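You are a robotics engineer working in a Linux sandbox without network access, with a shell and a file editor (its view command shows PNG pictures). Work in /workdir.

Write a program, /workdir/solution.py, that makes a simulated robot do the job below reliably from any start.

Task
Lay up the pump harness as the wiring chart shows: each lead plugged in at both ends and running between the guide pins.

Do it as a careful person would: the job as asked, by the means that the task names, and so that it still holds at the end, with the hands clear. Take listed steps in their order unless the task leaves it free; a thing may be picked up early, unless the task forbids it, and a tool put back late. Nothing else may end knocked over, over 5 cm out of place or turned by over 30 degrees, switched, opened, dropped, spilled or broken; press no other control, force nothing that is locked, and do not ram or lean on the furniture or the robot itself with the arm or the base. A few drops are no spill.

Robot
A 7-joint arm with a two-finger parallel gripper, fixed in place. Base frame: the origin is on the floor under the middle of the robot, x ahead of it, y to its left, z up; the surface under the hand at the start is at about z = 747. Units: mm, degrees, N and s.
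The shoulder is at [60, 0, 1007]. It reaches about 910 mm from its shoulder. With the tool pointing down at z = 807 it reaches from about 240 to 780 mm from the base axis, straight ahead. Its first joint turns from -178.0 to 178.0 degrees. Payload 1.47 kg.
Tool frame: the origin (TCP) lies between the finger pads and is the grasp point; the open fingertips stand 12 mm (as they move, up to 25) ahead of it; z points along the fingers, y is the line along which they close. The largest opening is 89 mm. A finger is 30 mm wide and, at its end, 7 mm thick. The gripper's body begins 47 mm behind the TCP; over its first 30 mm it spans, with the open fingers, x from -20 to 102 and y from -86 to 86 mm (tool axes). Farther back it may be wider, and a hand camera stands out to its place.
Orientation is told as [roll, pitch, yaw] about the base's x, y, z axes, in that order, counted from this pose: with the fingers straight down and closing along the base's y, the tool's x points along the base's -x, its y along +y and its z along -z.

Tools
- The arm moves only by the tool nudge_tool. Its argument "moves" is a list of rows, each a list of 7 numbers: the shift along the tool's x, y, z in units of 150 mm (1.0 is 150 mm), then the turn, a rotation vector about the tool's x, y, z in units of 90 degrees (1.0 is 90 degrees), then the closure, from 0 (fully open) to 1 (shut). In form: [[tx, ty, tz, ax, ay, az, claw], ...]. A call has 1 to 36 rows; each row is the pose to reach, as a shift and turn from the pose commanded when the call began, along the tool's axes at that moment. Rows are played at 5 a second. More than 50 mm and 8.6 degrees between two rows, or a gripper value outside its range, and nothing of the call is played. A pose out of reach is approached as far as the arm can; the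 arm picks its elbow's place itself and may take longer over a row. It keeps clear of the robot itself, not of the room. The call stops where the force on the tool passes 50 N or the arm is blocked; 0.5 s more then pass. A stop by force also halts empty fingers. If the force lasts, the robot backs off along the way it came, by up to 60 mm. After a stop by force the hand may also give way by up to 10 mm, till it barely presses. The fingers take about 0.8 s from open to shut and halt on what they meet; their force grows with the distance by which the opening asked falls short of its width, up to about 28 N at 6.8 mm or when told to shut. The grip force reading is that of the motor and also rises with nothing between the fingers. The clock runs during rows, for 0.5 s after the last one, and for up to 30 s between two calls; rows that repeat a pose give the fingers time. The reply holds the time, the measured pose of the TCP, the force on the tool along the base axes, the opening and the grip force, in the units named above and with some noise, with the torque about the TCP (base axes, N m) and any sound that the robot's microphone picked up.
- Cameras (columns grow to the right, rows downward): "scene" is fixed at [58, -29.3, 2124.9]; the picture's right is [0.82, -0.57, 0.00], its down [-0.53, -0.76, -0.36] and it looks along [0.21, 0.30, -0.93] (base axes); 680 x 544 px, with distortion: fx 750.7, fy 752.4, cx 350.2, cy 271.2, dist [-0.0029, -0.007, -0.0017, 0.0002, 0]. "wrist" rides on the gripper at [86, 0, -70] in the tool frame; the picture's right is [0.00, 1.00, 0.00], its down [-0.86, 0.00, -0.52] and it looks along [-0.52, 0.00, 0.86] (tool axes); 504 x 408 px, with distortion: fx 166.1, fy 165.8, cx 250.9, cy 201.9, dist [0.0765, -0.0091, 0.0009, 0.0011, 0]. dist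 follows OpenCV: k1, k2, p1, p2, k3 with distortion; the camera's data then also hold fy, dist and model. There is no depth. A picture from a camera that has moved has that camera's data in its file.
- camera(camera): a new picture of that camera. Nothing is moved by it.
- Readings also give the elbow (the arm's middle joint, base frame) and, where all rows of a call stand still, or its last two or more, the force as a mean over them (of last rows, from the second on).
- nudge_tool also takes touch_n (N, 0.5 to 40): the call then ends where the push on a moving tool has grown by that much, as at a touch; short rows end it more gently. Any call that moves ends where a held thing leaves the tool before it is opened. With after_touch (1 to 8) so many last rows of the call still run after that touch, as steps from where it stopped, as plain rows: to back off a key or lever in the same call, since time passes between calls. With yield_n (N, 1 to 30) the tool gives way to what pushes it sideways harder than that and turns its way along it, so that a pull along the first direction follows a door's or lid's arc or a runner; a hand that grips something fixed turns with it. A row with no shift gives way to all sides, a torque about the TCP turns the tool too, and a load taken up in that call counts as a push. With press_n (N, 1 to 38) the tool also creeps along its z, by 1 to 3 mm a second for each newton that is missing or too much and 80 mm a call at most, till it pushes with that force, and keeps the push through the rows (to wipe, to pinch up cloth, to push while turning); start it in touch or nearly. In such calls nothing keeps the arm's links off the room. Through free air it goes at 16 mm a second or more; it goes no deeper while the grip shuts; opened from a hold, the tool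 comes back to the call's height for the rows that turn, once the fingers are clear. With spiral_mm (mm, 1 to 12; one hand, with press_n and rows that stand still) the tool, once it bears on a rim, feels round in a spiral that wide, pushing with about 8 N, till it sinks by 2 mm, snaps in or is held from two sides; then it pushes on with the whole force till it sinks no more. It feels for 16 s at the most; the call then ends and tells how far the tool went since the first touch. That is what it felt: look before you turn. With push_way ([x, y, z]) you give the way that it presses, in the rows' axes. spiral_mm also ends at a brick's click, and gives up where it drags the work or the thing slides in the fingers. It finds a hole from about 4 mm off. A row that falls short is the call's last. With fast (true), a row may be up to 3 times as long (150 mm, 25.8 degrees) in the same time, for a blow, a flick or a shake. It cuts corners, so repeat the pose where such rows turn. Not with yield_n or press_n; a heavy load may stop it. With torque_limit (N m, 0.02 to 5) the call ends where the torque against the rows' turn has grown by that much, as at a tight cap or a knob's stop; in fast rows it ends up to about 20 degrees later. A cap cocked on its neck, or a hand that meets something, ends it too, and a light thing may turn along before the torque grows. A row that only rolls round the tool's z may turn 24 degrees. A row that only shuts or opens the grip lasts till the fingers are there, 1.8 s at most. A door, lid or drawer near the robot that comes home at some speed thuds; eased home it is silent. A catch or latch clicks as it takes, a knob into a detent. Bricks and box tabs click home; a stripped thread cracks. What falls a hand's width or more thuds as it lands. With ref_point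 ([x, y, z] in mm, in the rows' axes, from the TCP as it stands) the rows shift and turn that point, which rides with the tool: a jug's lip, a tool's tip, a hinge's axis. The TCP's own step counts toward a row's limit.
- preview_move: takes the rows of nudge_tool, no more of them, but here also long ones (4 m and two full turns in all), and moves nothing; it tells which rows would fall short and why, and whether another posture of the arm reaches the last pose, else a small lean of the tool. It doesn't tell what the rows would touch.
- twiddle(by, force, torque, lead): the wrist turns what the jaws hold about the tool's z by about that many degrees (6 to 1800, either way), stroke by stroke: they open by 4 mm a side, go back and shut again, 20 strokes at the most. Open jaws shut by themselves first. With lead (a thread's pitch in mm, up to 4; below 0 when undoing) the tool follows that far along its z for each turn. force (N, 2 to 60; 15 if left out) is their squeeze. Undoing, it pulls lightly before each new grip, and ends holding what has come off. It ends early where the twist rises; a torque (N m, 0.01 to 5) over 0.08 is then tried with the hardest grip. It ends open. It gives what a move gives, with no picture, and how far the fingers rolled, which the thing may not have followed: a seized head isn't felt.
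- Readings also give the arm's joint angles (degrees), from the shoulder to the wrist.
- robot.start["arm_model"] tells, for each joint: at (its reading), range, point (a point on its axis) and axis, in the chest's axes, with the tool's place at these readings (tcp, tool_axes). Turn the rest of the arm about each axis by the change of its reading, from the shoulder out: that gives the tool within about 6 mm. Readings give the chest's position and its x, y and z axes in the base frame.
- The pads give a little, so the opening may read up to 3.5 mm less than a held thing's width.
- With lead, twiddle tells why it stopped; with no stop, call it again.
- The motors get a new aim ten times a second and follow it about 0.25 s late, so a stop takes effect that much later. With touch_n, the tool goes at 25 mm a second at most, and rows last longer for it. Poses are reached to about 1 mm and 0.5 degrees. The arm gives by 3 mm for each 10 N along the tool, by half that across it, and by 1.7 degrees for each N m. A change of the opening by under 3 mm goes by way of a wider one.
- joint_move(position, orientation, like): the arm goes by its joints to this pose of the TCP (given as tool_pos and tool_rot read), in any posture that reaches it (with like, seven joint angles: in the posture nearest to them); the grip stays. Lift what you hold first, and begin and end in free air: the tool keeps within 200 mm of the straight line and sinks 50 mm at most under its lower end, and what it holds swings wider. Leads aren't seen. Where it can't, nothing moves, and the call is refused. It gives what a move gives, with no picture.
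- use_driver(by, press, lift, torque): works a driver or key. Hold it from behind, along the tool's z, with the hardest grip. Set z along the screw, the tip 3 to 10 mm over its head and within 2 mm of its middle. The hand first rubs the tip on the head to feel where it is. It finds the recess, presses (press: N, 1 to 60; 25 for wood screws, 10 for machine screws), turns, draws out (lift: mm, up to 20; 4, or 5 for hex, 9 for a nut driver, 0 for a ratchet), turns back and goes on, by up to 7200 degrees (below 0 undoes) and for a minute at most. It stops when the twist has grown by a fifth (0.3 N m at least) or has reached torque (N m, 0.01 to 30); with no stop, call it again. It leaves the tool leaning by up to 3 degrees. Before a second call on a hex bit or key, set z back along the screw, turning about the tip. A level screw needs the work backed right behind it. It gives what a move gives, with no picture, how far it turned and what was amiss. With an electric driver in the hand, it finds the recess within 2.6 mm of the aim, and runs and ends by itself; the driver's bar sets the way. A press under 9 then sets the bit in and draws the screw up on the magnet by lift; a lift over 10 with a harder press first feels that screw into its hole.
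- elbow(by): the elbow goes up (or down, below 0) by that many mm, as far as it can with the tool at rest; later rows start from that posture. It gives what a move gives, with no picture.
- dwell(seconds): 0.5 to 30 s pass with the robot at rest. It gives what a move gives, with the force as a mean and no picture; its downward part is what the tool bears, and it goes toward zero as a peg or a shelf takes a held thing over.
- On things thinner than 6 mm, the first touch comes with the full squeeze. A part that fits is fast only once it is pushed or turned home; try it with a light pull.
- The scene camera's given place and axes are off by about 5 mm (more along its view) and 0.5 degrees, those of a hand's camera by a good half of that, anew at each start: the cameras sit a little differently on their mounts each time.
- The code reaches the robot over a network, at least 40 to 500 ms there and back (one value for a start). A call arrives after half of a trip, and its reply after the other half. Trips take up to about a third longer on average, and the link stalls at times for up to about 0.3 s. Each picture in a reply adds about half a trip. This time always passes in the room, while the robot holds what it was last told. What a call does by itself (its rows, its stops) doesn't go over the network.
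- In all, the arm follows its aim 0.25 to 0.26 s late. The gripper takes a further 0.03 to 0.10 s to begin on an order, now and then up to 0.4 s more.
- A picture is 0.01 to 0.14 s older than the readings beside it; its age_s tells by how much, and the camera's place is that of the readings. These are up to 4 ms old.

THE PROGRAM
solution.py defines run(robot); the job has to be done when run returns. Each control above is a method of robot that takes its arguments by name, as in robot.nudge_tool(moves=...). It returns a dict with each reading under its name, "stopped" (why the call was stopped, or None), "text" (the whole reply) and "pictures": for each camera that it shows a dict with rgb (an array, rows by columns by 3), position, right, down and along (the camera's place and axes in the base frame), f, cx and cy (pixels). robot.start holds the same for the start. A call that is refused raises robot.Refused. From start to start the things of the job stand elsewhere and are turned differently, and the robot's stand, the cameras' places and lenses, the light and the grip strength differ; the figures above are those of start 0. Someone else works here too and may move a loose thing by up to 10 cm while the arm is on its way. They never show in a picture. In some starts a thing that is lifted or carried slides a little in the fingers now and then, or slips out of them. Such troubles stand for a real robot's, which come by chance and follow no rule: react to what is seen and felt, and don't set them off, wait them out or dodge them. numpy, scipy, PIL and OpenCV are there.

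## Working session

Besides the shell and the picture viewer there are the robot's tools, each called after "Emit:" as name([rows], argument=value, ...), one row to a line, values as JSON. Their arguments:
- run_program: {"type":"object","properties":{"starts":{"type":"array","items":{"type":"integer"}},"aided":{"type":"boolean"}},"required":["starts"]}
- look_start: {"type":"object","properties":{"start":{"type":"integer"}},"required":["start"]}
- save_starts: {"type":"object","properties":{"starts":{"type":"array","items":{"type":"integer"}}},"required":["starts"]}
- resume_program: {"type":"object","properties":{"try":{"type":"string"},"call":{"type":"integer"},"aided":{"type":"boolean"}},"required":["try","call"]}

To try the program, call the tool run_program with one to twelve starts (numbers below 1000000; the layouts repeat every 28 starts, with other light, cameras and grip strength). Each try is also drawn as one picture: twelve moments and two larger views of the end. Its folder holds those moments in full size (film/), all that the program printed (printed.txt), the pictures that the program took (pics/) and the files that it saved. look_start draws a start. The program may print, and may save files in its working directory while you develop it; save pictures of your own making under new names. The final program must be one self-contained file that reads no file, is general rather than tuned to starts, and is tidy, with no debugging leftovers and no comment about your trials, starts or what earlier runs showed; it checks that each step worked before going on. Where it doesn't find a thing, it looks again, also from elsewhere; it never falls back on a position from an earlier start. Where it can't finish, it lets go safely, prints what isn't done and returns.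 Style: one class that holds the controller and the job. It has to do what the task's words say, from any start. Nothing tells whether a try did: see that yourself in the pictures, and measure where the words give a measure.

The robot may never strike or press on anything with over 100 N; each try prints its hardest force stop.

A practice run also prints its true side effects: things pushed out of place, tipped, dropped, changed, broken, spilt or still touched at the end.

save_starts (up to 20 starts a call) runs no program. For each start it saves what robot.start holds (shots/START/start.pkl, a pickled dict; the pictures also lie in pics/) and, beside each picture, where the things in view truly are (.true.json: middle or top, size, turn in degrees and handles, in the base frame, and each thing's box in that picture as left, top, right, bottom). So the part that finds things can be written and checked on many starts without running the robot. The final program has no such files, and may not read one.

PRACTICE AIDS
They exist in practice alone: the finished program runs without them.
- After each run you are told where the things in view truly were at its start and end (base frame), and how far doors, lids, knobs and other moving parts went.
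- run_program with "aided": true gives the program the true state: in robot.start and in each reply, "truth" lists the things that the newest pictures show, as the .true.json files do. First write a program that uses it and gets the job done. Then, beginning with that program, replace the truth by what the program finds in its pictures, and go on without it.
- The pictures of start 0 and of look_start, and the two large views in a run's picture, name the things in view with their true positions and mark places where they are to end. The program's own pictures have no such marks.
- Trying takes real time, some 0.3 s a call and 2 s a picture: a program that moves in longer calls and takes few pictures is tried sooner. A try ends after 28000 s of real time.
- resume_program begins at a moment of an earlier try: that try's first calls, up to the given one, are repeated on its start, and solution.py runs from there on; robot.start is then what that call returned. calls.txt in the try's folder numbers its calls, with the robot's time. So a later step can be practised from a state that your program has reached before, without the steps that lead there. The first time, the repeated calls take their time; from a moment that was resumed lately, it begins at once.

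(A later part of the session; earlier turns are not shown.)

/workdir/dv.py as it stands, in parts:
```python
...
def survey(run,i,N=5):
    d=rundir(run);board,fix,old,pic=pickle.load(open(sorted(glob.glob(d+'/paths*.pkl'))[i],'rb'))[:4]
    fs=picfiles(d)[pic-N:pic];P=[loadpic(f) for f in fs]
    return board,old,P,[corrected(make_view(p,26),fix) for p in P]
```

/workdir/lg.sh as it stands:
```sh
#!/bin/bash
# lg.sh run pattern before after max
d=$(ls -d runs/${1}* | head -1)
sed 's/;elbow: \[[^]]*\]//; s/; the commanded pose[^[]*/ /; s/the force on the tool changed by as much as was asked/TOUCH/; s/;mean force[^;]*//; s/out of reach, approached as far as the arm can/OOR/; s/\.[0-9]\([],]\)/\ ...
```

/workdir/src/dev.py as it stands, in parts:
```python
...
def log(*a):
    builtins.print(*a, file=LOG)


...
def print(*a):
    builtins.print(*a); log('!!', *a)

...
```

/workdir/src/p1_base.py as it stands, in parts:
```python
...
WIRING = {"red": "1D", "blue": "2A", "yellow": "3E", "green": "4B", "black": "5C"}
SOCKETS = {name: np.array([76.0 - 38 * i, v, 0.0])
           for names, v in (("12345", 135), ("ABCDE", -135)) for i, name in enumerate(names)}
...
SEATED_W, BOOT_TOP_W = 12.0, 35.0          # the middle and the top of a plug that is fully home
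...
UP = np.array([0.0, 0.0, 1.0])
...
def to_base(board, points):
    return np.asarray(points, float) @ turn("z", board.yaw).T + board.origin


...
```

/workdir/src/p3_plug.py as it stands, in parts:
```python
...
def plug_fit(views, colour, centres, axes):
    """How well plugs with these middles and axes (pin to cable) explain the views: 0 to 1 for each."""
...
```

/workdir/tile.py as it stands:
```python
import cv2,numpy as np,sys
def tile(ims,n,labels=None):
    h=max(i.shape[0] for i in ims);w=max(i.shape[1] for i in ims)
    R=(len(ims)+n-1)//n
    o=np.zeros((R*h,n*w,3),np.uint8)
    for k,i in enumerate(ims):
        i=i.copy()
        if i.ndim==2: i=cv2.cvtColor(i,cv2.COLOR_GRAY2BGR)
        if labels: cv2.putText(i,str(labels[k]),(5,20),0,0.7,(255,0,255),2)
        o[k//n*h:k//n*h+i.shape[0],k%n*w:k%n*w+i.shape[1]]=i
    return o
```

View /workdir/v/a.png

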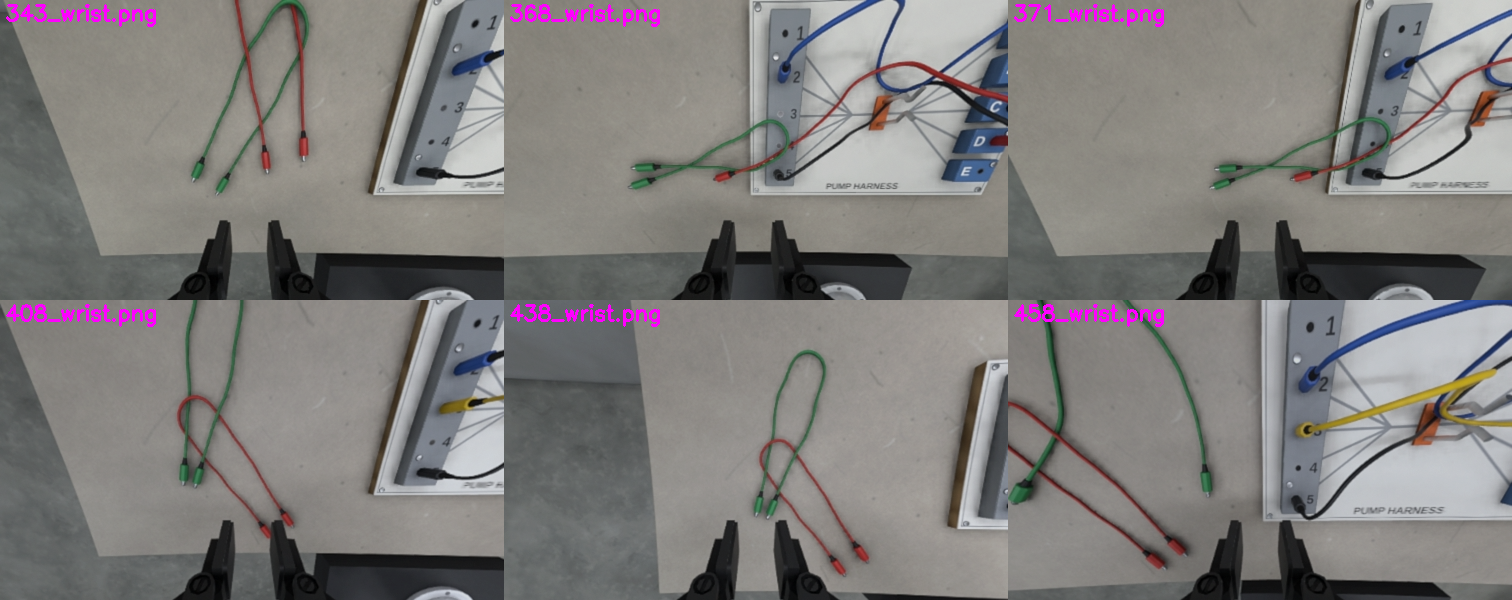

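```bash
cd /workdir && for s in 0 18 1 6; do W=130 ./lg.sh 020_start$s 'cable alone' 2 0 4| grep -v -E '^(--|!!)' | sed 's/ \[[-0-9 ]*\]$//' | paste - - ; done | cut -c1-200; echo; for s in 0 4 18; do W=210 ./lg.sh 020_start$s 'slipped from' 6 0 | sed 's/ \[[-0-9 ]*\]$//'; done; W=210 ./lg.sh 020_start18 'out of reach' 3 0 1;  W=210 ./lg.sh 020_start6 'did not snap' 9 0 1| sed 's/ \[[-0-9 ]*\]$//'
```

```text
  . 362 597s 9 {'touch_n': 3} P: [425 367 808];F: [-1 1 0];op: 17.7;stopped in row 7: TOUCH	  . 363 598s 2  P: [425 366 807];F: [-0 0 0];op: 0.0
  . 381 626s 8 {'touch_n': 3} P: [424 367 805];F: [-0 3 0];op: 18.0;stopped in row 6: TOUCH	  . 382 627s 2  P: [426 365 806];F: [-0 0 0];op: 0.1
  . 540 880s 8 {'touch_n': 3} P: [389 314 837];F: [0 0 0];op: 18.4;stopped in row 7: TOUCH	  . 541 882s 2  P: [388 314 837];F: [-0 -0 -0];op: 0.2
  . 559 910s 8 {'touch_n': 3} P: [412 360 807];F: [-2 -0 -0];op: 18.5;stopped in row 7: TOUCH	  . 560 911s 2  P: [407 358 807];F: [-10 -4 3];op: 7.0
  . 757 1488s 8 {'touch_n': 3} P: [459 512 793];F: [0 -0 -0];op: 18.4	  . 758 1490s 2  P: [459 512 793];F: [0 0 0];op: 0.2
  . 776 1527s 8 {'touch_n': 3} P: [472 503 786];F: [0 0 -0];op: 18.2	  . 777 1529s 2  P: [472 503 786];F: [-0 -0 0];op: 0.0
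  . 795 1565s 8 {'touch_n': 3} P: [385 513 899];F: [-0 0 0];op: 17.8	  . 796 1567s 2  P: [385 513 899];F: [0 0 -0];op: 0.2
  . 289 547s 9 {'touch_n': 3} P: [432 343 812];F: [0 -0 0];op: 18.2;stopped in row 9: TOUCH	  . 290 549s 2  P: [432 343 812];F: [1 -0 -0];op: 0.1
  . 106 198s 8 {'touch_n': 3} P: [600 118 803];F: [0 0 -1];op: 18.0;stopped in row 7: TOUCH	  . 107 199s 2  P: [599 118 803];F: [-0 0 -0];op: 0.0
  . 268 481s 9 {'touch_n': 3} P: [507 88 913];F: [-0 0 0];op: 18.4	  . 269 482s 2  P: [507 88 912];F: [0 0 -0];op: 0.2
  . 287 510s 8 {'touch_n': 3} P: [503 69 895];F: [0 -0 -0];op: 18.0	  . 288 511s 2  P: [503 68 895];F: [-0 0 -0];op: 0.0
  . 306 538s 8 {'touch_n': 3} P: [489 142 878];F: [-0 -0 0];op: 18.0	  . 307 540s 2  P: [489 142 879];F: [0 0 0];op: 0.2

  . 288 472s 3  P: [561 195 820];F: [0 0 -0];op: 17.7
  . 289 475s 10 {'touch_n': 5.0} P: [553 208 777];F: [-0 -0 -0];op: 17.7
  . 290 476s 2  P: [553 207 777];F: [0 0 -0];op: 12.0
  . 291 478s 6  P: [553 207 877];F: [-0 -0 0];op: 9.9
  . 292 481s 10  P: [568 277 982];F: [0 -0 0];op: 9.9
  . 293 483s 9  P: [583 255 845];F: [-0 0 0];op: 9.9
!! blue: the plug slipped from the fingers
--
  . 466 757s 10  P: [352 495 974];F: [0 -0 -0];op: 12.8
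  . 467 759s 10  P: [327 515 844];F: [0 0 -1];op: 12.8
  . 468 762s 13 {'touch_n': 5.0} P: [348 499 811];F: [-0 0 0];op: 12.8
  . 469 763s 1 {'touch_n': 5.0} P: [347 499 809];F: [-0 0 -0];op: 12.8
  . 470 764s 3 {'press_n': 20} P: [347 499 801];F: [-0 1 -0];op: 0.0;stopped in row 3: the held thing left the tool
  . 472 767s 8  P: [327 514 834];F: [0 0 -0];op: 0.0
!! red: the plug slipped from the fingers
  . 415 715s 11  P: [546 132 845];F: [0 0 0];op: 11.6
  . 416 718s 13 {'touch_n': 5.0} P: [549 107 811];F: [-0 0 0];op: 11.6
  . 417 719s 1 {'touch_n': 5.0} P: [548 108 810];F: [0 -0 -0];op: 11.6
  . 418 722s 3 {'press_n': 20} P: [548 111 796];F: [-0 0 1];op: 0.0;the tool went since the first touch: [-0 4 -4];stopped in row 3: the held thing left the tool
  . 419 724s 8 {'touch_n': 22} P: [548 112 790];F: [-0 2 3];op: 0.0
  . 421 727s 9  P: [545 132 836];F: [0 0 -0];op: 0.0
!! red: the plug slipped from the fingers
  . 101 216s 10  P: [175 504 845];F: [1 0 -0];op: 10.6
  . 102 220s 13 {'touch_n': 5.0} P: [196 489 813];F: [0 -0 0];op: 10.6
  . 103 221s 1 {'touch_n': 5.0} P: [196 489 810];F: [-0 -1 0];op: 10.6
  . 104 226s 3 {'press_n': 20} P: [192 491 790];F: [0 -0 -0];op: 0.0;the tool went since the first touch: [-3 1 -10];stopped in row 3: the held thing left the tool
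  . 105 228s 8 {'touch_n': 22} P: [192 492 790];F: [-2 -2 13];op: 0.0
  . 107 232s 9  P: [176 504 829];F: [0 -0 0];op: 0.0
!! green: the plug slipped from the fingers
  . 51 109s 2  P: [23 692 769];F: [0 -0 0];op: 12.1 [89 64 3 51 7 69 70]
  . 52 111s 6  P: [23 691 869];F: [-0 0 -0];op: 12.1 [88 59 4 44 7 81 71]
  . 53 113s 12  P: [22 692 916];F: [0 0 0];op: 12.1;OOR: row 3 (row 3: the arm is stretched; short by 17.0 mm and 0.0 degrees) [89 65 4 25 6 93 73]
!! green: the arm was stopped (out of reach)
  . 685 1185s 1 {'touch_n': 5.0} P: [346 258 811];F: [0 0 0];op: 12.8
  . 686 1201s 3 {'press_n': 20} P: [346 253 790];F: [-0 0 0];op: 12.6;the tool went since the first touch: [-0 -5 -7];stopped in row 3: it sank and bears again or is held from two sides [73 60 -11 85 -31 113 15
  . 687 1203s 8 {'touch_n': 22} P: [346 253 790];F: [0 -0 2];op: 12.6;stopped in row 8: TOUCH
  . 689 1206s 9  P: [344 283 835];F: [-0 -0 -0];op: 12.6
  . 690 1208s 10 {'touch_n': 5.0} P: [347 257 812];F: [0 -0 -0];op: 12.6
  . 691 1209s 1 {'touch_n': 5.0} P: [346 257 810];F: [0 0 -0];op: 12.6
  . 692 1219s 3 {'press_n': 20} P: [347 252 790];F: [-0 0 1];op: 12.6;the tool went since the first touch: [0 -4 -6];stopped in row 3: it sank and bears again or is held from two sides [73 61 -12 84 -29 113 154
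  . 693 1221s 8 {'touch_n': 22} P: [347 253 790];F: [-1 -0 2];op: 12.6;stopped in row 8: TOUCH
  . 695 1224s 9  P: [344 281 835];F: [0 0 -0];op: 12.6
!! black: the plug did not snap into socket 5
```

```bash
cd /workdir && cat > t12.py <<'E'
from dv import *
np.set_printoptions(precision=2,suppress=True,linewidth=200)
import sys
for run in sys.argv[1:]:
    b,old,P,V=survey(run,-1);out=[]
    for c,names in WIRING.items():
        for n in names:
            lift=np.arange(-6,13,1.);cen=to_base(b,SOCKETS[n]+np.outer(SEATED_W+lift,UP))
            f=plug_fit(V,c,cen,np.tile(UP,(len(lift),1)));out.append('%s%+d/%.2f'%(n,lift[f.argmax()],f.max()))
    print(run[4:],' '.join(sorted(out)))
E
python3 t12.py 020_start{0,1,4,6,9,10,16,18}; python3 - <<'E'
from dv import *
np.set_printoptions(precision=0,suppress=True,linewidth=200)
b,old,P,V=survey('020_start9',-1)
for c,p in old.items():
    q=to_base(b,p);print(c,q.mean(0),(q.min(0)+q.max(0))/2)
import re
for s in (0,1,4,6,9,10,16,18):
    L=open(f'runs/020_start{s}/log.txt').read().split('\n');n=0;o=[]
    for i,l in enumerate(L):
        if l.startswith('LEAD'): n=0;want=False
        if 'snap' in l and 'heard' in l: n+=1;want=n==1
        if l.startswith('PLUG') and want and L[i-1].startswith('PLUG') and L[i+1].startswith('PLUG'):
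            m=re.search(r'PLUG (\w+) fit \S+ at \[(.*)\] h (\S+) p (\S+)',l);x=[int(float(a)) for a in m[2].split()];o.append('%s(%d,%d)h%s p%s'%(m[1][:3],x[0],x[1],m[3],m[4]));want=False
    print(s,' '.join(o))
E
```

```text
start0 1+1/0.76 2-6/0.34 3+1/0.50 4+1/0.64 5+0/0.60 A-1/0.41 B+0/0.43 C+8/0.35 D+1/0.43 E-1/0.48
start1 1+0/0.68 2+0/0.59 3+3/0.53 4+2/0.54 5+1/0.63 A+0/0.36 B-5/0.40 C+0/0.44 D+4/0.38 E+2/0.43
start4 1-1/0.30 2-1/0.62 3+1/0.62 4+0/0.62 5+0/0.70 A-3/0.41 B+2/0.59 C+11/0.49 D+2/0.34 E+1/0.58
start6 1-2/0.56 2+0/0.51 3+2/0.47 4+2/0.43 5-5/0.36 A-3/0.37 B-1/0.59 C+3/0.39 D-1/0.30 E+4/0.37
start9 1+0/0.70 2+0/0.76 3+0/0.55 4+0/0.61 5+1/0.64 A-1/0.40 B+2/0.61 C+1/0.48 D+4/0.42 E+3/0.64
start10 1+1/0.62 2+0/0.58 3+3/0.64 4-6/0.00 5+0/0.47 A-3/0.37 B-6/0.00 C-1/0.46 D-2/0.40 E+2/0.49
start16 1+0/0.72 2+0/0.53 3+1/0.48 4-6/0.00 5+1/0.66 A-2/0.37 B-6/0.00 C+5/0.41 D+3/0.44 E+2/0.48
start18 1+0/0.56 2+0/0.73 3+2/0.57 4+8/0.39 5-6/0.01 A-2/0.42 B-2/0.63 C+4/0.47 D+0/0.42 E-2/0.56
red [496.  54. 830.] [494.  49. 821.]
blue [523.  49. 815.] [519.  50. 807.]
yellow [467.  56. 821.] [452.  50. 815.]
green [487.  51. 824.] [484.  50. 813.]
black [467.  53. 822.] [448.  50. 815.]
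0 bla(-151,182)h-65 p5 yel(46,-222)h80 p13 blu(13,-192)h81 p29 red(5,233)h-67 p30 gre(-23,232)h-48 p4
1 bla(-138,180)h-102 p2 red(-106,230)h-65 p26 blu(-54,-210)h55 p25 gre(-31,228)h-48 p6 yel(-62,-214)h49 p27
4 bla(-152,182)h-62 p9 blu(-22,-209)h70 p29 yel(1,-229)h75 p10 red(-113,223)h-60 p25 gre(8,226)h-64 p27
6 blu(-61,-216)h56 p21 red(-76,209)h-76 p26 yel(2,-231)h74 p6 gre(-3,254)h-65 p4 bla(36,187)h-132 p30
9 bla(-95,214)h-65 p26 blu(-58,-204)h40 p25 yel(-3,-232)h73 p8 gre(16,236)h-73 p22 red(-10,228)h-75 p23
10 bla(-178,157)h-80 p-0 blu(-29,-217)h64 p27 red(-85,217)h-69 p26 yel(12,-219)h112 p18
16 bla(-170,144)h-59 p12 blu(30,-228)h72 p23 yel(-20,-227)h76 p19 gre(16,244)h-74 p19 red(-91,236)h-79 p23
18 gre(28,233)h-85 p26 red(-108,232)h-57 p22 bla(-78,218)h-57 p25 blu(22,-233)h57 p12 yel(14,-216)h65 p26
```

```bash
cd /workdir && ls && cat bd.sh && wc -l src/*.py && cat src/p1_base.py
```

```text
__pycache__
bd.sh
cs.py
dv.py
e1.py
e2.py
e3.py
e4.py
e5.py
e6.py
e7.py
kin.py
lg.sh
lib0.py
lib1.py
m1.py
mk.sh
mock.py
ms.py
pics
pp.py
pr.sh
runs
shots
solution.py
src
src_v1
src_v2
start0
t1.py
t10.py
t11.py
t12.py
t2.py
t3.py
t4.py
t5.py
t6.py
t7.py
t8.py
t9.py
tile.py
v
vw.py
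zoom.py
#!/bin/bash
cd /workdir; cat src/p[1-9]*.py > solution.py; [ "$1" = final ] || cat src/dev.py >> solution.py; python3 -m py_compile solution.py
   59 src/dev.py
  159 src/p1_base.py
   96 src/p2_board.py
  110 src/p3_plug.py
  115 src/p4_cable.py
  544 src/p5_job.py
 1083 total
"""Lay up the pump harness: plug in five leads and lay each between the guide pins.

Lengths are in mm, angles in degrees.  Board coordinates have their origin at the
guide, level with the tops of the sockets: u runs toward sockets 1 and A, v toward
the numbered strip, w upward.
"""
from collections import Counter, namedtuple
from types import SimpleNamespace

import cv2
import numpy as np
from scipy import ndimage, optimize, sparse
from scipy.sparse.csgraph import dijkstra
from scipy.spatial import cKDTree
from scipy.spatial.transform import Rotation

# The wiring chart: colour of the lead, and its two sockets.
WIRING = {"red": "1D", "blue": "2A", "yellow": "3E", "green": "4B", "black": "5C"}

SOCKETS = {name: np.array([76.0 - 38 * i, v, 0.0])
           for names, v in (("12345", 135), ("ABCDE", -135)) for i, name in enumerate(names)}
SOCKET_Z = 773.0           # first guess at the height of the sockets; it is measured later
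TABLE_W, BOARD_W, PLATE_W, NECK_W, PIN_TOP_W = -33.5, -21.5, -17.5, 23.5, 35.5
SEATED_W, BOOT_TOP_W = 12.0, 35.0          # the middle and the top of a plug that is fully home
LEAD_LENGTH = 450.0
PINS = np.array([(u, 0.0, w) for u in (-13, 13) for w in np.arange(PLATE_W, PIN_TOP_W + 3, 2)])
HUES = {"red": -1, "orange": -42, "yellow": -84, "green": -150, "blue": 125}

UP = np.array([0.0, 0.0, 1.0])
CAMERA = np.array([86.0, 0.0, -70.0])      # the hand camera, in the tool frame
TOOL_DOWN = np.diag([-1.0, 1.0, -1.0])     # the tool's axes at roll, pitch and yaw of zero
FINGERTIP = 25.0                           # how far the nearly shut fingertips lead the TCP


# ---------------------------------------------------------------- geometry

def unit(vector):
    return np.asarray(vector, float) / np.linalg.norm(vector)


def wrap(angle):
    return (angle + 180) % 360 - 180


def ramp(value, low, high):
    """0 at `low`, 1 at `high`, linear in between."""
    return np.clip((value - low) / (high - low), 0, 1)


def along(heading, pitch=0.0):
    """Unit vector with this heading, rising by `pitch`."""
    h, p = np.radians(heading), np.radians(pitch)
    return np.stack(np.broadcast_arrays(np.cos(h) * np.cos(p), np.sin(h) * np.cos(p), np.sin(p)), -1)


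def heading_of(vector):
    return float(np.degrees(np.arctan2(vector[1], vector[0])))


def pitch_of(vector):
    return float(np.degrees(np.arctan2(vector[2], np.hypot(vector[0], vector[1]))))


def turn(axis, angle):
    return Rotation.from_euler(axis, angle, degrees=True).as_matrix()


def to_base(board, points):
    return np.asarray(points, float) @ turn("z", board.yaw).T + board.origin


def to_board(board, points):
    return (np.asarray(points, float) - board.origin) @ turn("z", board.yaw)


def ground(points):
    """The height of what is built or lies under these board points: table, board or socket row."""
    u, v = abs(points[..., 0]), abs(points[..., 1])
    return np.where((u < 96) & (v > 108) & (v < 155), 0.0, np.where((u < 116) & (v < 176), BOARD_W, TABLE_W))


def grid(*axes):
    return np.stack(np.meshgrid(*axes, indexing="ij"), -1)


# ---------------------------------------------------------------- pictures

def make_view(picture, opening=None):
    """A picture with its camera and colour maps; `opening` masks the fingers in a hand picture."""
    left, _, right = np.linalg.svd(np.array([picture["right"], picture["down"], picture["along"]], float))
    view = SimpleNamespace(origin=np.array(picture["position"], float), axes=left @ right,
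                           focal=np.array([picture["f"], picture.get("fy", picture["f"])], float),
                           centre=np.array([picture["cx"], picture["cy"]], float),
                           dist=np.array(picture.get("dist", np.zeros(5)), float))
    rgb = np.asarray(picture["rgb"], np.float32)
    view.clear = np.ones(rgb.shape[:2], np.float32)
    if opening is not None:
        edge = np.array([(.11, .05), (.17, .18), (.21, .38), (.29, .48), (.55, .66), (.82, .74), (9, .78), (9, 9)])
        edge[:, 0] += opening * np.array([.0047, .0048, .0054, .0066, .008, .009, 0, 0])
        outline = np.vstack([edge, edge[::-1] * [-1, 1]]) * view.focal + view.centre
        cv2.fillPoly(view.clear, [np.round(outline).astype(np.int32)], 0)

    logs = np.log(rgb + 8)
    maps = np.dstack([logs[..., 0] - logs[..., 1], logs[..., 2] - logs[..., 1], logs.mean(-1)])
    usable = maps[view.clear > 0]
    maps -= np.median(usable[usable[:, 2] >= np.median(usable[:, 2])], axis=0)
    view.light = maps[..., 2].copy()
    view.strength = np.hypot(maps[..., 0], maps[..., 1])
    hue = np.degrees(np.arctan2(maps[..., 1], maps[..., 0]))
    view.colour = {name: ramp(view.strength, .18, .5) * ramp(abs(wrap(hue - centre)), width + 14, width) * view.clear
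                   for (name, centre), width in zip(HUES.items(), (16, 12, 16, 24, 24))}
    around = cv2.morphologyEx(cv2.GaussianBlur(view.light, (0, 0), 1), cv2.MORPH_CLOSE, np.ones((31, 31), np.uint8))
    darkness = -np.maximum(view.light, view.light - around)
    neutral = ramp(view.strength, .42, .26) * view.clear
    view.dark = ramp(darkness, .45, 1.0) * view.clear
    view.colour["black"] = view.dark * neutral

    # A black plug's glossy faces are no darker than its shadow, but the shadow keeps the table's warm tint.
    coolness = np.clip(128 + 200 * cv2.GaussianBlur(maps[..., 1] - maps[..., 0], (0, 0), .7), 0, 255).astype(np.uint8)
    coolness = np.clip((coolness - cv2.medianBlur(coolness, 51).astype(np.float32)) / 200, -.05, .18)
    view.plastic = {**view.colour, "black": ramp(darkness + 6 * coolness, .9, 1.5) * ramp(darkness, .2, .4) * neutral}
    return view


def corrected(view, fix):
    """The view with its camera turned (fix[:3]) and shifted (fix[3:]) in its own axes."""
    axes = Rotation.from_rotvec(fix[:3], degrees=True).as_matrix() @ view.axes
    return SimpleNamespace(**{**vars(view), "axes": axes, "origin": view.origin + fix[3:] @ view.axes})


def project(view, points):
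    """Pixels of base-frame points; far outside the picture for points that it cannot show."""
    local = (np.asarray(points, float) - view.origin) @ view.axes.T
    depth = np.maximum(local[..., 2], 1e-3)
    x, y = local[..., 0] / depth, local[..., 1] / depth
    r = x * x + y * y
    k1, k2, p1, p2, k3 = view.dist
    gain = 1 + r * (k1 + r * (k2 + r * k3))
    flat = np.stack([x * gain + 2 * p1 * x * y + p2 * (r + 2 * x * x),
                     y * gain + 2 * p2 * x * y + p1 * (r + 2 * y * y)], -1)
    return np.where((r < 4.5)[..., None], flat * view.focal + view.centre, -1000.0)


def on_plane(view, pixels, z):
    """The points at height z that these pixels show."""
    matrix = np.array([[view.focal[0], 0, view.centre[0]], [0, view.focal[1], view.centre[1]], [0, 0, 1]])
    flat = cv2.undistortPoints(np.asarray(pixels, float).reshape(-1, 1, 2), matrix, view.dist).reshape(-1, 2)
    rays = np.c_[flat, np.ones(len(flat))] @ view.axes
    return view.origin + rays * ((z - view.origin[2]) / np.minimum(rays[:, 2], -1e-3))[:, None]


def sample(image, pixels, outside=0.0):
    """Interpolated values of a one-channel map at pixels of any shape."""
    flat = pixels.reshape(-1, 2).astype(np.float32)
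    padded = np.vstack([flat, np.zeros((-len(flat) % 1024, 2), np.float32)]).reshape(-1, 1024, 2)
    values = cv2.remap(np.asarray(image, np.float32), padded, None, cv2.INTER_LINEAR, borderValue=outside)
    return values.ravel()[:len(flat)].reshape(pixels.shape[:-1])
```

```bash
cd /workdir && cat src/p2_board.py src/p3_plug.py
```

```text
# ---------------------------------------------------------------- the board

def spot_board(view):
    """The board's rough pose, from its orange guide plate, blue blocks and grey strip: (score, board)."""
    orange = cv2.GaussianBlur(view.colour["orange"], (0, 0), 1.5)
    count, labels = cv2.connectedComponents((orange > .15).astype(np.uint8))
    if count < 2:
        return 0.0, None
    index = np.arange(1, count)
    largest = index[np.argsort(-ndimage.sum(orange, labels, index))[:25]]
    centres = np.array(ndimage.center_of_mass(orange, labels, largest))[:, ::-1]
    rows = np.array([76.0, 38, 0, -38, -76])
    blocks = grid(np.r_[rows - 9, rows + 9], [-146.0, -128], [0.0]).reshape(-1, 3)
    strip = grid(np.r_[rows - 10, rows + 10], [131.0, 145], [0.0]).reshape(-1, 3)
    white = grid([-85.0, -50, 50, 85], [-45.0, -20, 20, 45], [BOARD_W]).reshape(-1, 3)
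    beyond = np.array([[106.0, -132, 0], [-106, -132, 0], [106, 132, 0], [-106, 132, 0]])
    yaws = np.arange(-180, 180, 1.5)
    turns = turn("z", yaws[:, None])
    best = (0.0, None)
    for centre in on_plane(view, centres, SOCKET_Z + PLATE_W):
        if not 200 < np.hypot(*centre[:2]) < 900:
            continue
        origin = np.r_[centre[:2], SOCKET_Z]
        at_blocks, at_strip, at_white, at_beyond = (project(view, origin + np.einsum("nij,kj->nki", turns, points))
                                                    for points in (blocks, strip, white, beyond))
        level = np.median(sample(view.light, at_white, -2), axis=1)[:, None]
        grey = ramp(level - sample(view.light, at_strip, 2), .15, .35) * (sample(view.strength, at_strip) < .35)
        score = (sample(view.colour["blue"], at_blocks).mean(1) * (.2 + .8 * grey.mean(1))
                 * (1 - .3 * sample(view.colour["blue"], at_beyond).mean(1)) * ramp(level[:, 0], -.7, -.3))
        score = ndimage.uniform_filter1d(score, 3, mode="wrap")
        if score.max() > best[0]:
            best = (float(score.max()), SimpleNamespace(origin=origin, yaw=float(yaws[score.argmax()])))
    return best


def spot_holes(view, board):
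    """Pixels of the socket holes that the view shows clearly, by socket name."""
    step, radius = .5, 30
    offsets = np.arange(-radius, radius + 1) * step
    patch = grid(offsets, offsets, [0.0])[:, :, 0]
    distance = np.linalg.norm(patch[radius - 12:radius + 13, radius - 12:radius + 13], axis=-1)
    disc, ring = distance < 2.8, (distance > 4.3) & (distance < 6)
    kernel = (ring / ring.sum() - disc / disc.sum()).astype(np.float32)
    response = {}
    for name, socket in SOCKETS.items():
        pixels = project(view, to_base(board, socket + patch))
        if sample(view.clear, pixels).min() > .5:
            response[name] = cv2.filter2D(np.exp(sample(view.light, pixels)), -1, kernel)
            response[name] /= np.median(np.exp(sample(view.light, pixels)))
    if len(response) < 4:
        return {}

    def cell(name, du, dv, spin):
        shift = (turn("z", spin) @ SOCKETS[name] - SOCKETS[name])[:2]
        return [np.clip(np.round((d + s) / step).astype(int) + radius, 5, 2 * radius - 5) for d, s in zip((du, dv), shift)]

    du, dv = np.meshgrid(np.arange(-9, 9.1, .5), np.arange(-9, 9.1, .5), indexing="ij")
    spins = np.arange(-3, 3.1, .25)
    total = np.array([sum(np.clip(r[tuple(cell(name, du, dv, spin))], 0, .5) for name, r in response.items())
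                      for spin in spins])
    k, i, j = np.unravel_index(total.argmax(), total.shape)
    holes = {}
    for name, r in response.items():
        a, b = cell(name, du[i, j], dv[i, j], spins[k])
        window = r[a - 5:a + 6, b - 5:b + 6]
        if window[2:-2, 2:-2].max() >= max(window.max(), .16):
            centre = np.array(ndimage.center_of_mass(np.maximum(window - .7 * window.max(), 0)))
            offset = (centre + [a - 5 - radius, b - 5 - radius]) * step
            holes[name] = project(view, to_base(board, SOCKETS[name] + np.r_[offset, 0]))
    return holes


def fit_board(views, board):
    """Fit the board's pose and the hand camera's mounting to the holes: (board, fix, holes used)."""
    def unpack(x):
        return SimpleNamespace(origin=x[:3], yaw=float(x[3])), x[4:]

    def misses(x):
        pose, fix = unpack(x)
        return np.vstack([project(corrected(view, fix), to_base(pose, [SOCKETS[name] for name in holes]))
                          - list(holes.values()) for view, holes in seen])

    def residuals(x):
        return np.r_[misses(x).ravel() / .4, x[4:7] / .5, x[7:] / 4]

    x = np.r_[board.origin, board.yaw, np.zeros(6)]
    for loss in ("soft_l1", "soft_l1", "cauchy"):
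        pose, fix = unpack(x)
        seen = [(view, spot_holes(corrected(view, fix), pose)) for view in views]
        seen = [(view, holes) for view, holes in seen if holes]
        if not seen:
            return board, np.zeros(6), 0
        x = optimize.least_squares(residuals, x, loss=loss, f_scale=1.5, x_scale="jac").x
    return *unpack(x), int((np.linalg.norm(misses(x), axis=1) < 1).sum())


# ---------------------------------------------------------------- plugs

def plug_fit(views, colour, centres, axes):
    """How well plugs with these middles and axes (pin to cable) explain the views: 0 to 1 for each."""
    total, weight = 0, 0
    for view in views:
        sight = centres - view.origin
        sight /= np.linalg.norm(sight, axis=1, keepdims=True)
        cos = abs((sight * axes).sum(1))
        side = np.cross(axes, sight)
        sin = np.linalg.norm(side, axis=1)
        side /= sin[:, None] + 1e-9
        forward = np.cross(sight, side)

        def look(image, stations, widths, rim=0.0, extra=0.0):
            """Mean of a map over points given along the plug's axis and across its outline."""
            s, t = grid(np.asarray(stations, float), np.asarray(widths, float)).reshape(-1, 2).T
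            p = sin[:, None] * s + cos[:, None] * rim * np.sqrt(np.maximum(36 - t * t, 0)) + extra
            points = centres[:, None] + p[..., None] * forward[:, None] + t[:, None] * side[:, None]
            return sample(image, project(view, points)).mean(1)

        own = view.plastic[colour]
        body = look(own, [-10, -5, 0, 5, 10], [-4.5, -2, 2, 4.5])
        flanks = look(own, [-10, -5, 0, 5, 10], [-8.5, 8.5])
        pin_end = look(own, [-13], [-4, 4], -1, 1.5) - look(own, [-13], [-4.5, 0, 4.5], -1, -2)
        boot_end = look(own, [13], [-4.7, 4.7], 1, -1.5) - look(own, [13], [-5.5, 5.5], 1, 3)
        boot = look(view.dark, [17, 19, 21], [-1, 1]) * (1 if colour == "black" else 1 - look(own, [17, 19], [0]))
        cable = look(own, [26, 29], [0]) - look(own, [-21, -26, -29], [0])
        ground = ramp(np.maximum(look(view.light, [-20, 0, 20], [-18]), look(view.light, [-20, 0, 20], [18])), -.8, -.45)
        shown = look(view.clear, [-20, 0, 25], [-8, 8]) > .99
        total += shown * ground * body * (.3 * (1 - flanks) + .2 * pin_end + .1 * boot_end + .25 * boot + .15 * cable)
        weight += shown
    return total / np.maximum(weight, .75 * len(views))


def resting_height(pitch):
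    """The height of a plug's middle over what its pin end rests on."""
    sin, cos = np.sin(np.radians(pitch)), np.cos(np.radians(pitch))
    return np.maximum(13 * abs(sin) + 6 * cos, 23 * sin + 2 * cos)


def refine_plug(views, colour, start, spread, floor=None):
    """The best plug near `start` = (x, y, z, heading, pitch), within about `spread`, resting on `floor` if given."""
    best, spread = np.array(start, float), np.array(spread, float)
    steps = np.random.default_rng(0).normal(size=(9, 300, 5))
    for batch in steps:
        trials = best + batch * spread
        if floor is not None:
            trials[:, 2] = floor + resting_height(trials[:, 4])
        fit = plug_fit(views, colour, trials[:, :3], along(trials[:, 3], trials[:, 4]))
        elite = trials[np.argsort(-fit)[:25]]
        best, spread = elite.mean(0), .8 * elite.std(0) + .25 * spread
    fit = plug_fit(views, colour, best[None, :3], along(best[3], best[4])[None])[0]
    return SimpleNamespace(centre=best[:3], heading=wrap(best[3]), pitch=best[4], fit=float(fit))


def spot_plugs(view, colour, z, near, reach):
    """Plugs of this colour lying at about height z within `reach` of a point, the likeliest first."""
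    span = np.arange(-reach, reach + 1, 2.0)
    plane = grid(near[0] + span, near[1] + span, [z])[:, :, 0]
    flat = sample(view.plastic[colour], project(view, plane))
    thick = cv2.GaussianBlur(flat, (0, 0), 1.8) - cv2.GaussianBlur(flat, (0, 0), 8)
    peaks = (thick == ndimage.maximum_filter(thick, 3)) & (thick > .25)
    spots = plane[peaks][np.argsort(-thick[peaks])[:80]]
    if not len(spots):
        return []
    poses = grid(np.arange(len(spots)), np.arange(0, 360, 12), [-6, -3, 0, 3, 6]).reshape(-1, 3)
    axes = along(poses[:, 1])
    centres = spots[poses[:, 0]] + axes * poses[:, 2:]
    fit = plug_fit([view], colour, centres, axes)
    plugs = []
    while len(plugs) < 5 and fit.max() > .25:
        k = fit.argmax()
        plugs.append(refine_plug([view], colour, [*centres[k], poses[k, 1], 0], [2, 2, 0, 7, 0]))
        offset = centres - centres[k]
        fit[np.hypot(offset @ axes[k] / 2.5, offset @ np.cross(axes[k], UP)) < 8] = 0
    return sorted(plugs, key=lambda plug: -plug.fit)


def find_plugs(views, colour, board):
    """Loose plugs of this colour on which the views agree, the likeliest first."""
    table = board.origin[2] + TABLE_W
    found = []
    for view in views:
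        for seen in spot_plugs(view, colour, table + 6, view.origin, 330):
            rise, pitch = grid(np.arange(0, 70, 2.0), [0.0, 20, 40]).reshape(-1, 2).T
            ray = seen.centre - view.origin
            centres = seen.centre + np.outer(rise, ray / ray[2])
            fit = plug_fit(views, colour, centres, along(seen.heading, pitch)) - (rise + pitch) / 1000
            k = fit.argmax()
            if fit[k] > .3:
                found.append(refine_plug(views, colour, [*centres[k], seen.heading, pitch[k]], [2, 2, 1, 8, 6]))
    plugs = []
    for plug in sorted(found, key=lambda plug: -plug.fit):
        place = to_board(board, plug.centre)
        upright = place[2] > -8 and min(np.hypot(*(place - socket)[:2]) for socket in SOCKETS.values()) < 16
        if (plug.fit > .45 and place[0] < 190 and place[2] > ground(place) and not upright
                and all(np.linalg.norm(plug.centre - other.centre) > 15 for other in plugs)):
            plugs.append(plug)
    return plugs


def crowding(views, colour, plug):
    """How much of other leads lies where the fingers would come down beside a plug."""
    s, t = grid(np.arange(-12, 23, 2.0), [-17.0, -14, -11, -8, 8, 11, 14, 17]).reshape(-1, 2).T
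    points = plug.centre + np.outer(s, along(plug.heading)) + np.outer(t, along(plug.heading + 90)) - 4 * UP
    return min(sum(sample(view.colour[other], project(view, points)).mean() for other in WIRING if other != colour)
               + 1 - sample(view.clear, project(view, points)).mean() for view in views)
```

```bash
cd /workdir && cat src/p4_cable.py src/dev.py
```

```text
# ---------------------------------------------------------------- cables

def lies_across(view, board, side):
    """Counts by pair of colours (upper, lower) of places beside the board where one lead interrupts another."""
    plane = grid(np.arange(-220, 190, 1.5), side * np.arange(180, 640, 1.5), [TABLE_W + 3])[:, :, 0]
    pixels = project(view, to_base(board, plane))
    flat = {colour: sample(view.colour[colour], pixels) for colour in WIRING}
    ways = along(np.arange(0, 180, 6.0))[:, None, :2] / 1.5

    def both_sides(colour, cells, distances):
        """For each cell and direction, the least of a colour at these distances to either side."""
        steps = ways * np.r_[distances, np.negative(distances)][:, None]
        return sample(flat[colour], (cells[:, None, None] + steps)[..., ::-1]).min(-1)

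    pairs = Counter()
    for upper in WIRING:
        for lower in WIRING:
            cells = np.argwhere((flat[upper] > .6) & (flat[lower] < .3) & (ndimage.maximum_filter(flat[lower], 9) > .5))
            if upper == lower or not len(cells):
                continue
            runs_on = both_sides(upper, cells, [4, 8, 12]).max(1)
            broken = np.max([both_sides(lower, cells, [gap, gap + 4, gap + 8]).max(1) for gap in (5, 8, 12)], axis=0)
            pairs[upper, lower] = int((np.minimum(runs_on, broken) > .4).sum())
    return pairs


def carve(views, board, middle):
    """For each colour, the places around v = `middle` where no view rules it out: (board points, support)."""
    cells = grid(np.arange(-240, 210, 3.0), middle + np.arange(-222, 223, 3.0), np.arange(TABLE_W + 2, 150, 3.0))
    cells = cells[cells[..., 2] > ground(cells)]
    spread = np.ones((3, 3), np.uint8)
    evidence = []
    for view in views:
        cover = np.max(list(view.colour.values()), axis=0)
        for x, y in project(view, to_base(board, PINS)):
            cv2.circle(cover, (round(x), round(y)), 2, 1.0, -1)
        doubt = np.maximum(.1 + .35 * cv2.dilate(cover, spread), .6 * (1 - view.clear))
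        thin = {colour: view.colour[colour] - .5 * cv2.morphologyEx(view.colour[colour], cv2.MORPH_OPEN, np.ones((13, 13)))
                for colour in WIRING}
        evidence.append({colour: np.maximum((own + cv2.dilate(own, spread)) / 2, doubt) for colour, own in thin.items()})

    def support(maps):
        return np.prod([sample(image, project(view, to_base(board, cells)), .6)
                        for view, image in zip(views, maps)], axis=0) ** (1 / len(views))

    cells = cells[support([np.max(list(maps.values()), axis=0) for maps in evidence]) > .5]
    cells = cells[sum(sample(view.clear, project(view, to_base(board, cells))) for view in views) > 1.5]
    found = {colour: support([maps[colour] for maps in evidence]) for colour in WIRING}
    return {colour: (cells[values > .42], values[values > .42]) for colour, values in found.items()}


def trace(cells, support, start, end=None):
    """A cable's course through the carved places, a point every 2 mm, from `start` to `end` or as far as it shows."""
    points, support = np.vstack([start, start if end is None else end, cells]), np.r_[.7, .7, support]
    tree = cKDTree(points)
    a, b = tree.query_pairs(5.5, output_type="ndarray").T
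    cost = support ** -5.0
    weights = np.linalg.norm(points[a] - points[b], axis=1) * (cost[a] + cost[b]) / 2

    # Stretches that do not show are bridged, at a price.
    sure = np.flatnonzero(support > .68)
    sure = sure[np.unique(np.round(points[sure] / 6), axis=0, return_index=True)[1]]
    c, d = sure[cKDTree(points[sure]).query_pairs(80, output_type="ndarray")].T
    gaps = np.linalg.norm(points[c] - points[d], axis=1)
    c, d, gaps = c[gaps > 6], d[gaps > 6], gaps[gaps > 6]
    graph = sparse.coo_matrix((np.r_[weights, 60 * gaps] + .01, (np.r_[a, c], np.r_[b, d])), shape=(len(points),) * 2)
    distance, before = dijkstra(graph.tocsr(), directed=False, indices=0, return_predecessors=True)
    last = 1
    if end is None:
        run = np.zeros(len(points))
        for k in np.argsort(distance)[1:np.isfinite(distance).sum()]:
            run[k] = run[before[k]] + np.linalg.norm(points[k] - points[before[k]])
        last = np.argmax(np.where(run < LEAD_LENGTH, 8 * run - distance, -np.inf))
    if last == 0 or not np.isfinite(distance[last]):
        return None
    chain = [last]
    while chain[-1] != 0:
        chain.append(before[chain[-1]])
    path = points[chain[::-1]]
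    for k, near in enumerate(tree.query_ball_point(path[1:-1], 5.5)):
        path[k + 1] = np.average(points[near], axis=0, weights=support[near] ** 8)
    run = np.r_[0, np.cumsum(np.linalg.norm(np.diff(path, axis=0), axis=1))]
    if run[-1] < 60:
        return None
    path = np.stack([np.interp(np.arange(0, run[-1], 2), run, path[:, k]) for k in range(3)], -1)
    return ndimage.gaussian_filter1d(path, 2, axis=0, mode="nearest")


def hold_on(path, places, obstacles, price):
    """The best of these places on a course to take the cable from above: (index, heading, pitch)."""
    footprint = grid([-15.0, 0, 15], [-16.0, 0, 16], [0.0]).reshape(-1, 3)
    choices = []
    for k in places:
        way = path[k + 7] - path[k - 7]
        heading, pitch = heading_of(way), pitch_of(way)
        own = path[abs(np.arange(len(path)) - k) > 20]
        offset = (np.vstack([obstacles, own]) - path[k]) @ turn("z", heading)
        crowd = ((abs(offset[:, 0]) < 19) & (abs(offset[:, 1]) < 18) & (offset[:, 2] > -11)).sum()
        step = max(ground(path[k] + footprint @ turn("z", heading).T).max() - path[k, 2], 0)
        choices.append((price(k, heading) + crowd + 3 * step + abs(pitch) / 10 + 28 - np.linalg.norm(way), k, heading, pitch))
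    return min(choices)[1:]


def crossings(path):
    """Where the course crosses the plane of the guide pins: (u, w) for each crossing."""
    k = np.flatnonzero((path[:-1, 1] > 0) != (path[1:, 1] > 0))
    share = (path[k, 1] / (path[k, 1] - path[k + 1, 1]))[:, None]
    return (path[k] * (1 - share) + path[k + 1] * share)[:, [0, 2]]


def in_guide(path, height):
    """Whether the course passes between the pins, below this height."""
    return path is not None and sum(abs(u) < 13 and w < height for u, w in crossings(path)) % 2 == 1




import pickle, time, traceback
np.set_printoptions(suppress=True)
LOG = open('log.txt', 'w', buffering=1)
def log(*a):
    builtins.print(*a, file=LOG)


class Spy:
    """Logs every call (development only)."""
    def __init__(self, robot):
        self.r = robot; self.start = robot.start; self.Refused = robot.Refused; self.truth = robot.start.get('truth', []); self.n = self.pic = 0
    def __getattr__(self, name):
        def call(**kw):
            rep = getattr(self.r, name)(**kw); self.n += 1
            if name == 'camera':
                self.truth = rep.get('truth', []); self.pic += 1
                log('  . pic', self.pic, kw['camera'])
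            else:
                t = [x for x in rep['text'].split('\n') if not x.startswith(('chest', 'joints allow', 'ft_t', 'grip_f', 'stops so', 'joint angles', 'clock', 'tool_rot'))]
                log('  .', self.n, '%.0fs' % rep['clock'], name[:5], len(kw.get('moves', [])), {k: v for k, v in kw.items() if k in ('touch_n', 'press_n')} or '', ';'.join(t).replace('contact_force', 'F').replace('tool_pos', 'P').replace('opening', 'op'), np.round(rep['joint angles']).astype(int).tolist())
            return rep
        return call


class Dev(HarnessJob):
    def debug_plug(self, colour, *plugs):
        T = [t for t in self.robot.truth if t['name'] == colour + ' harness plug']
        for q in plugs:
            s = 'PLUG %s fit %.2f at %s h %.0f p %.0f' % (colour, q.fit, to_board(self.board, q.centre).round(), q.heading - self.board.yaw, q.pitch)
            if T:
                t = min(T, key=lambda t: np.linalg.norm(q.centre - t['centre'])); e = q.centre - t['centre']
                s += ' ERR along %.1f side %.1f z %.1f head %.0f tilt %s' % (e @ along(q.heading), e @ along(q.heading + 90), e[2], (q.heading - t.get('yaw', 0)) % 180 - 90, t.get('tilt'))
            log(s)
    def debug_measure(self, colour, plug, n, *fits):
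        self.debug_plug(colour, *fits)
        pickle.dump((self.board, self.fix, colour, plug, n, self.robot.pic, [t for t in self.robot.truth if t['name'] == colour + ' harness plug']), open('meas%03d.pkl' % self.robot.pic, 'wb'))
    def debug_paths(self, paths):
        def low(p):
            m = len(p) // 4; k = m + p[m:-m, 2].argmin(); return [2 * int(k)] + p[k].round().astype(int).tolist()
        log('PATHS', ' '.join('%s:%s' % (c[:3], None if p is None else '%d x%s low%s' % (2 * len(p), crossings(p).round().astype(int).tolist(), low(p))) for c, p in paths.items()))
        pickle.dump((self.board, self.fix, paths, self.robot.pic), open('paths%03d.pkl' % self.robot.pic, 'wb'))
    def debug_log(self, *a):
        log(*a)
    def debug_snap(self):
        self.robot.camera(camera='wrist')


import builtins
def print(*a):
    builtins.print(*a); log('!!', *a)

def run(robot):
    j = Dev(Spy(robot))
    try: j.run()
    except Exception as e:
        log(traceback.format_exc()); print('CRASH', repr(e))
```

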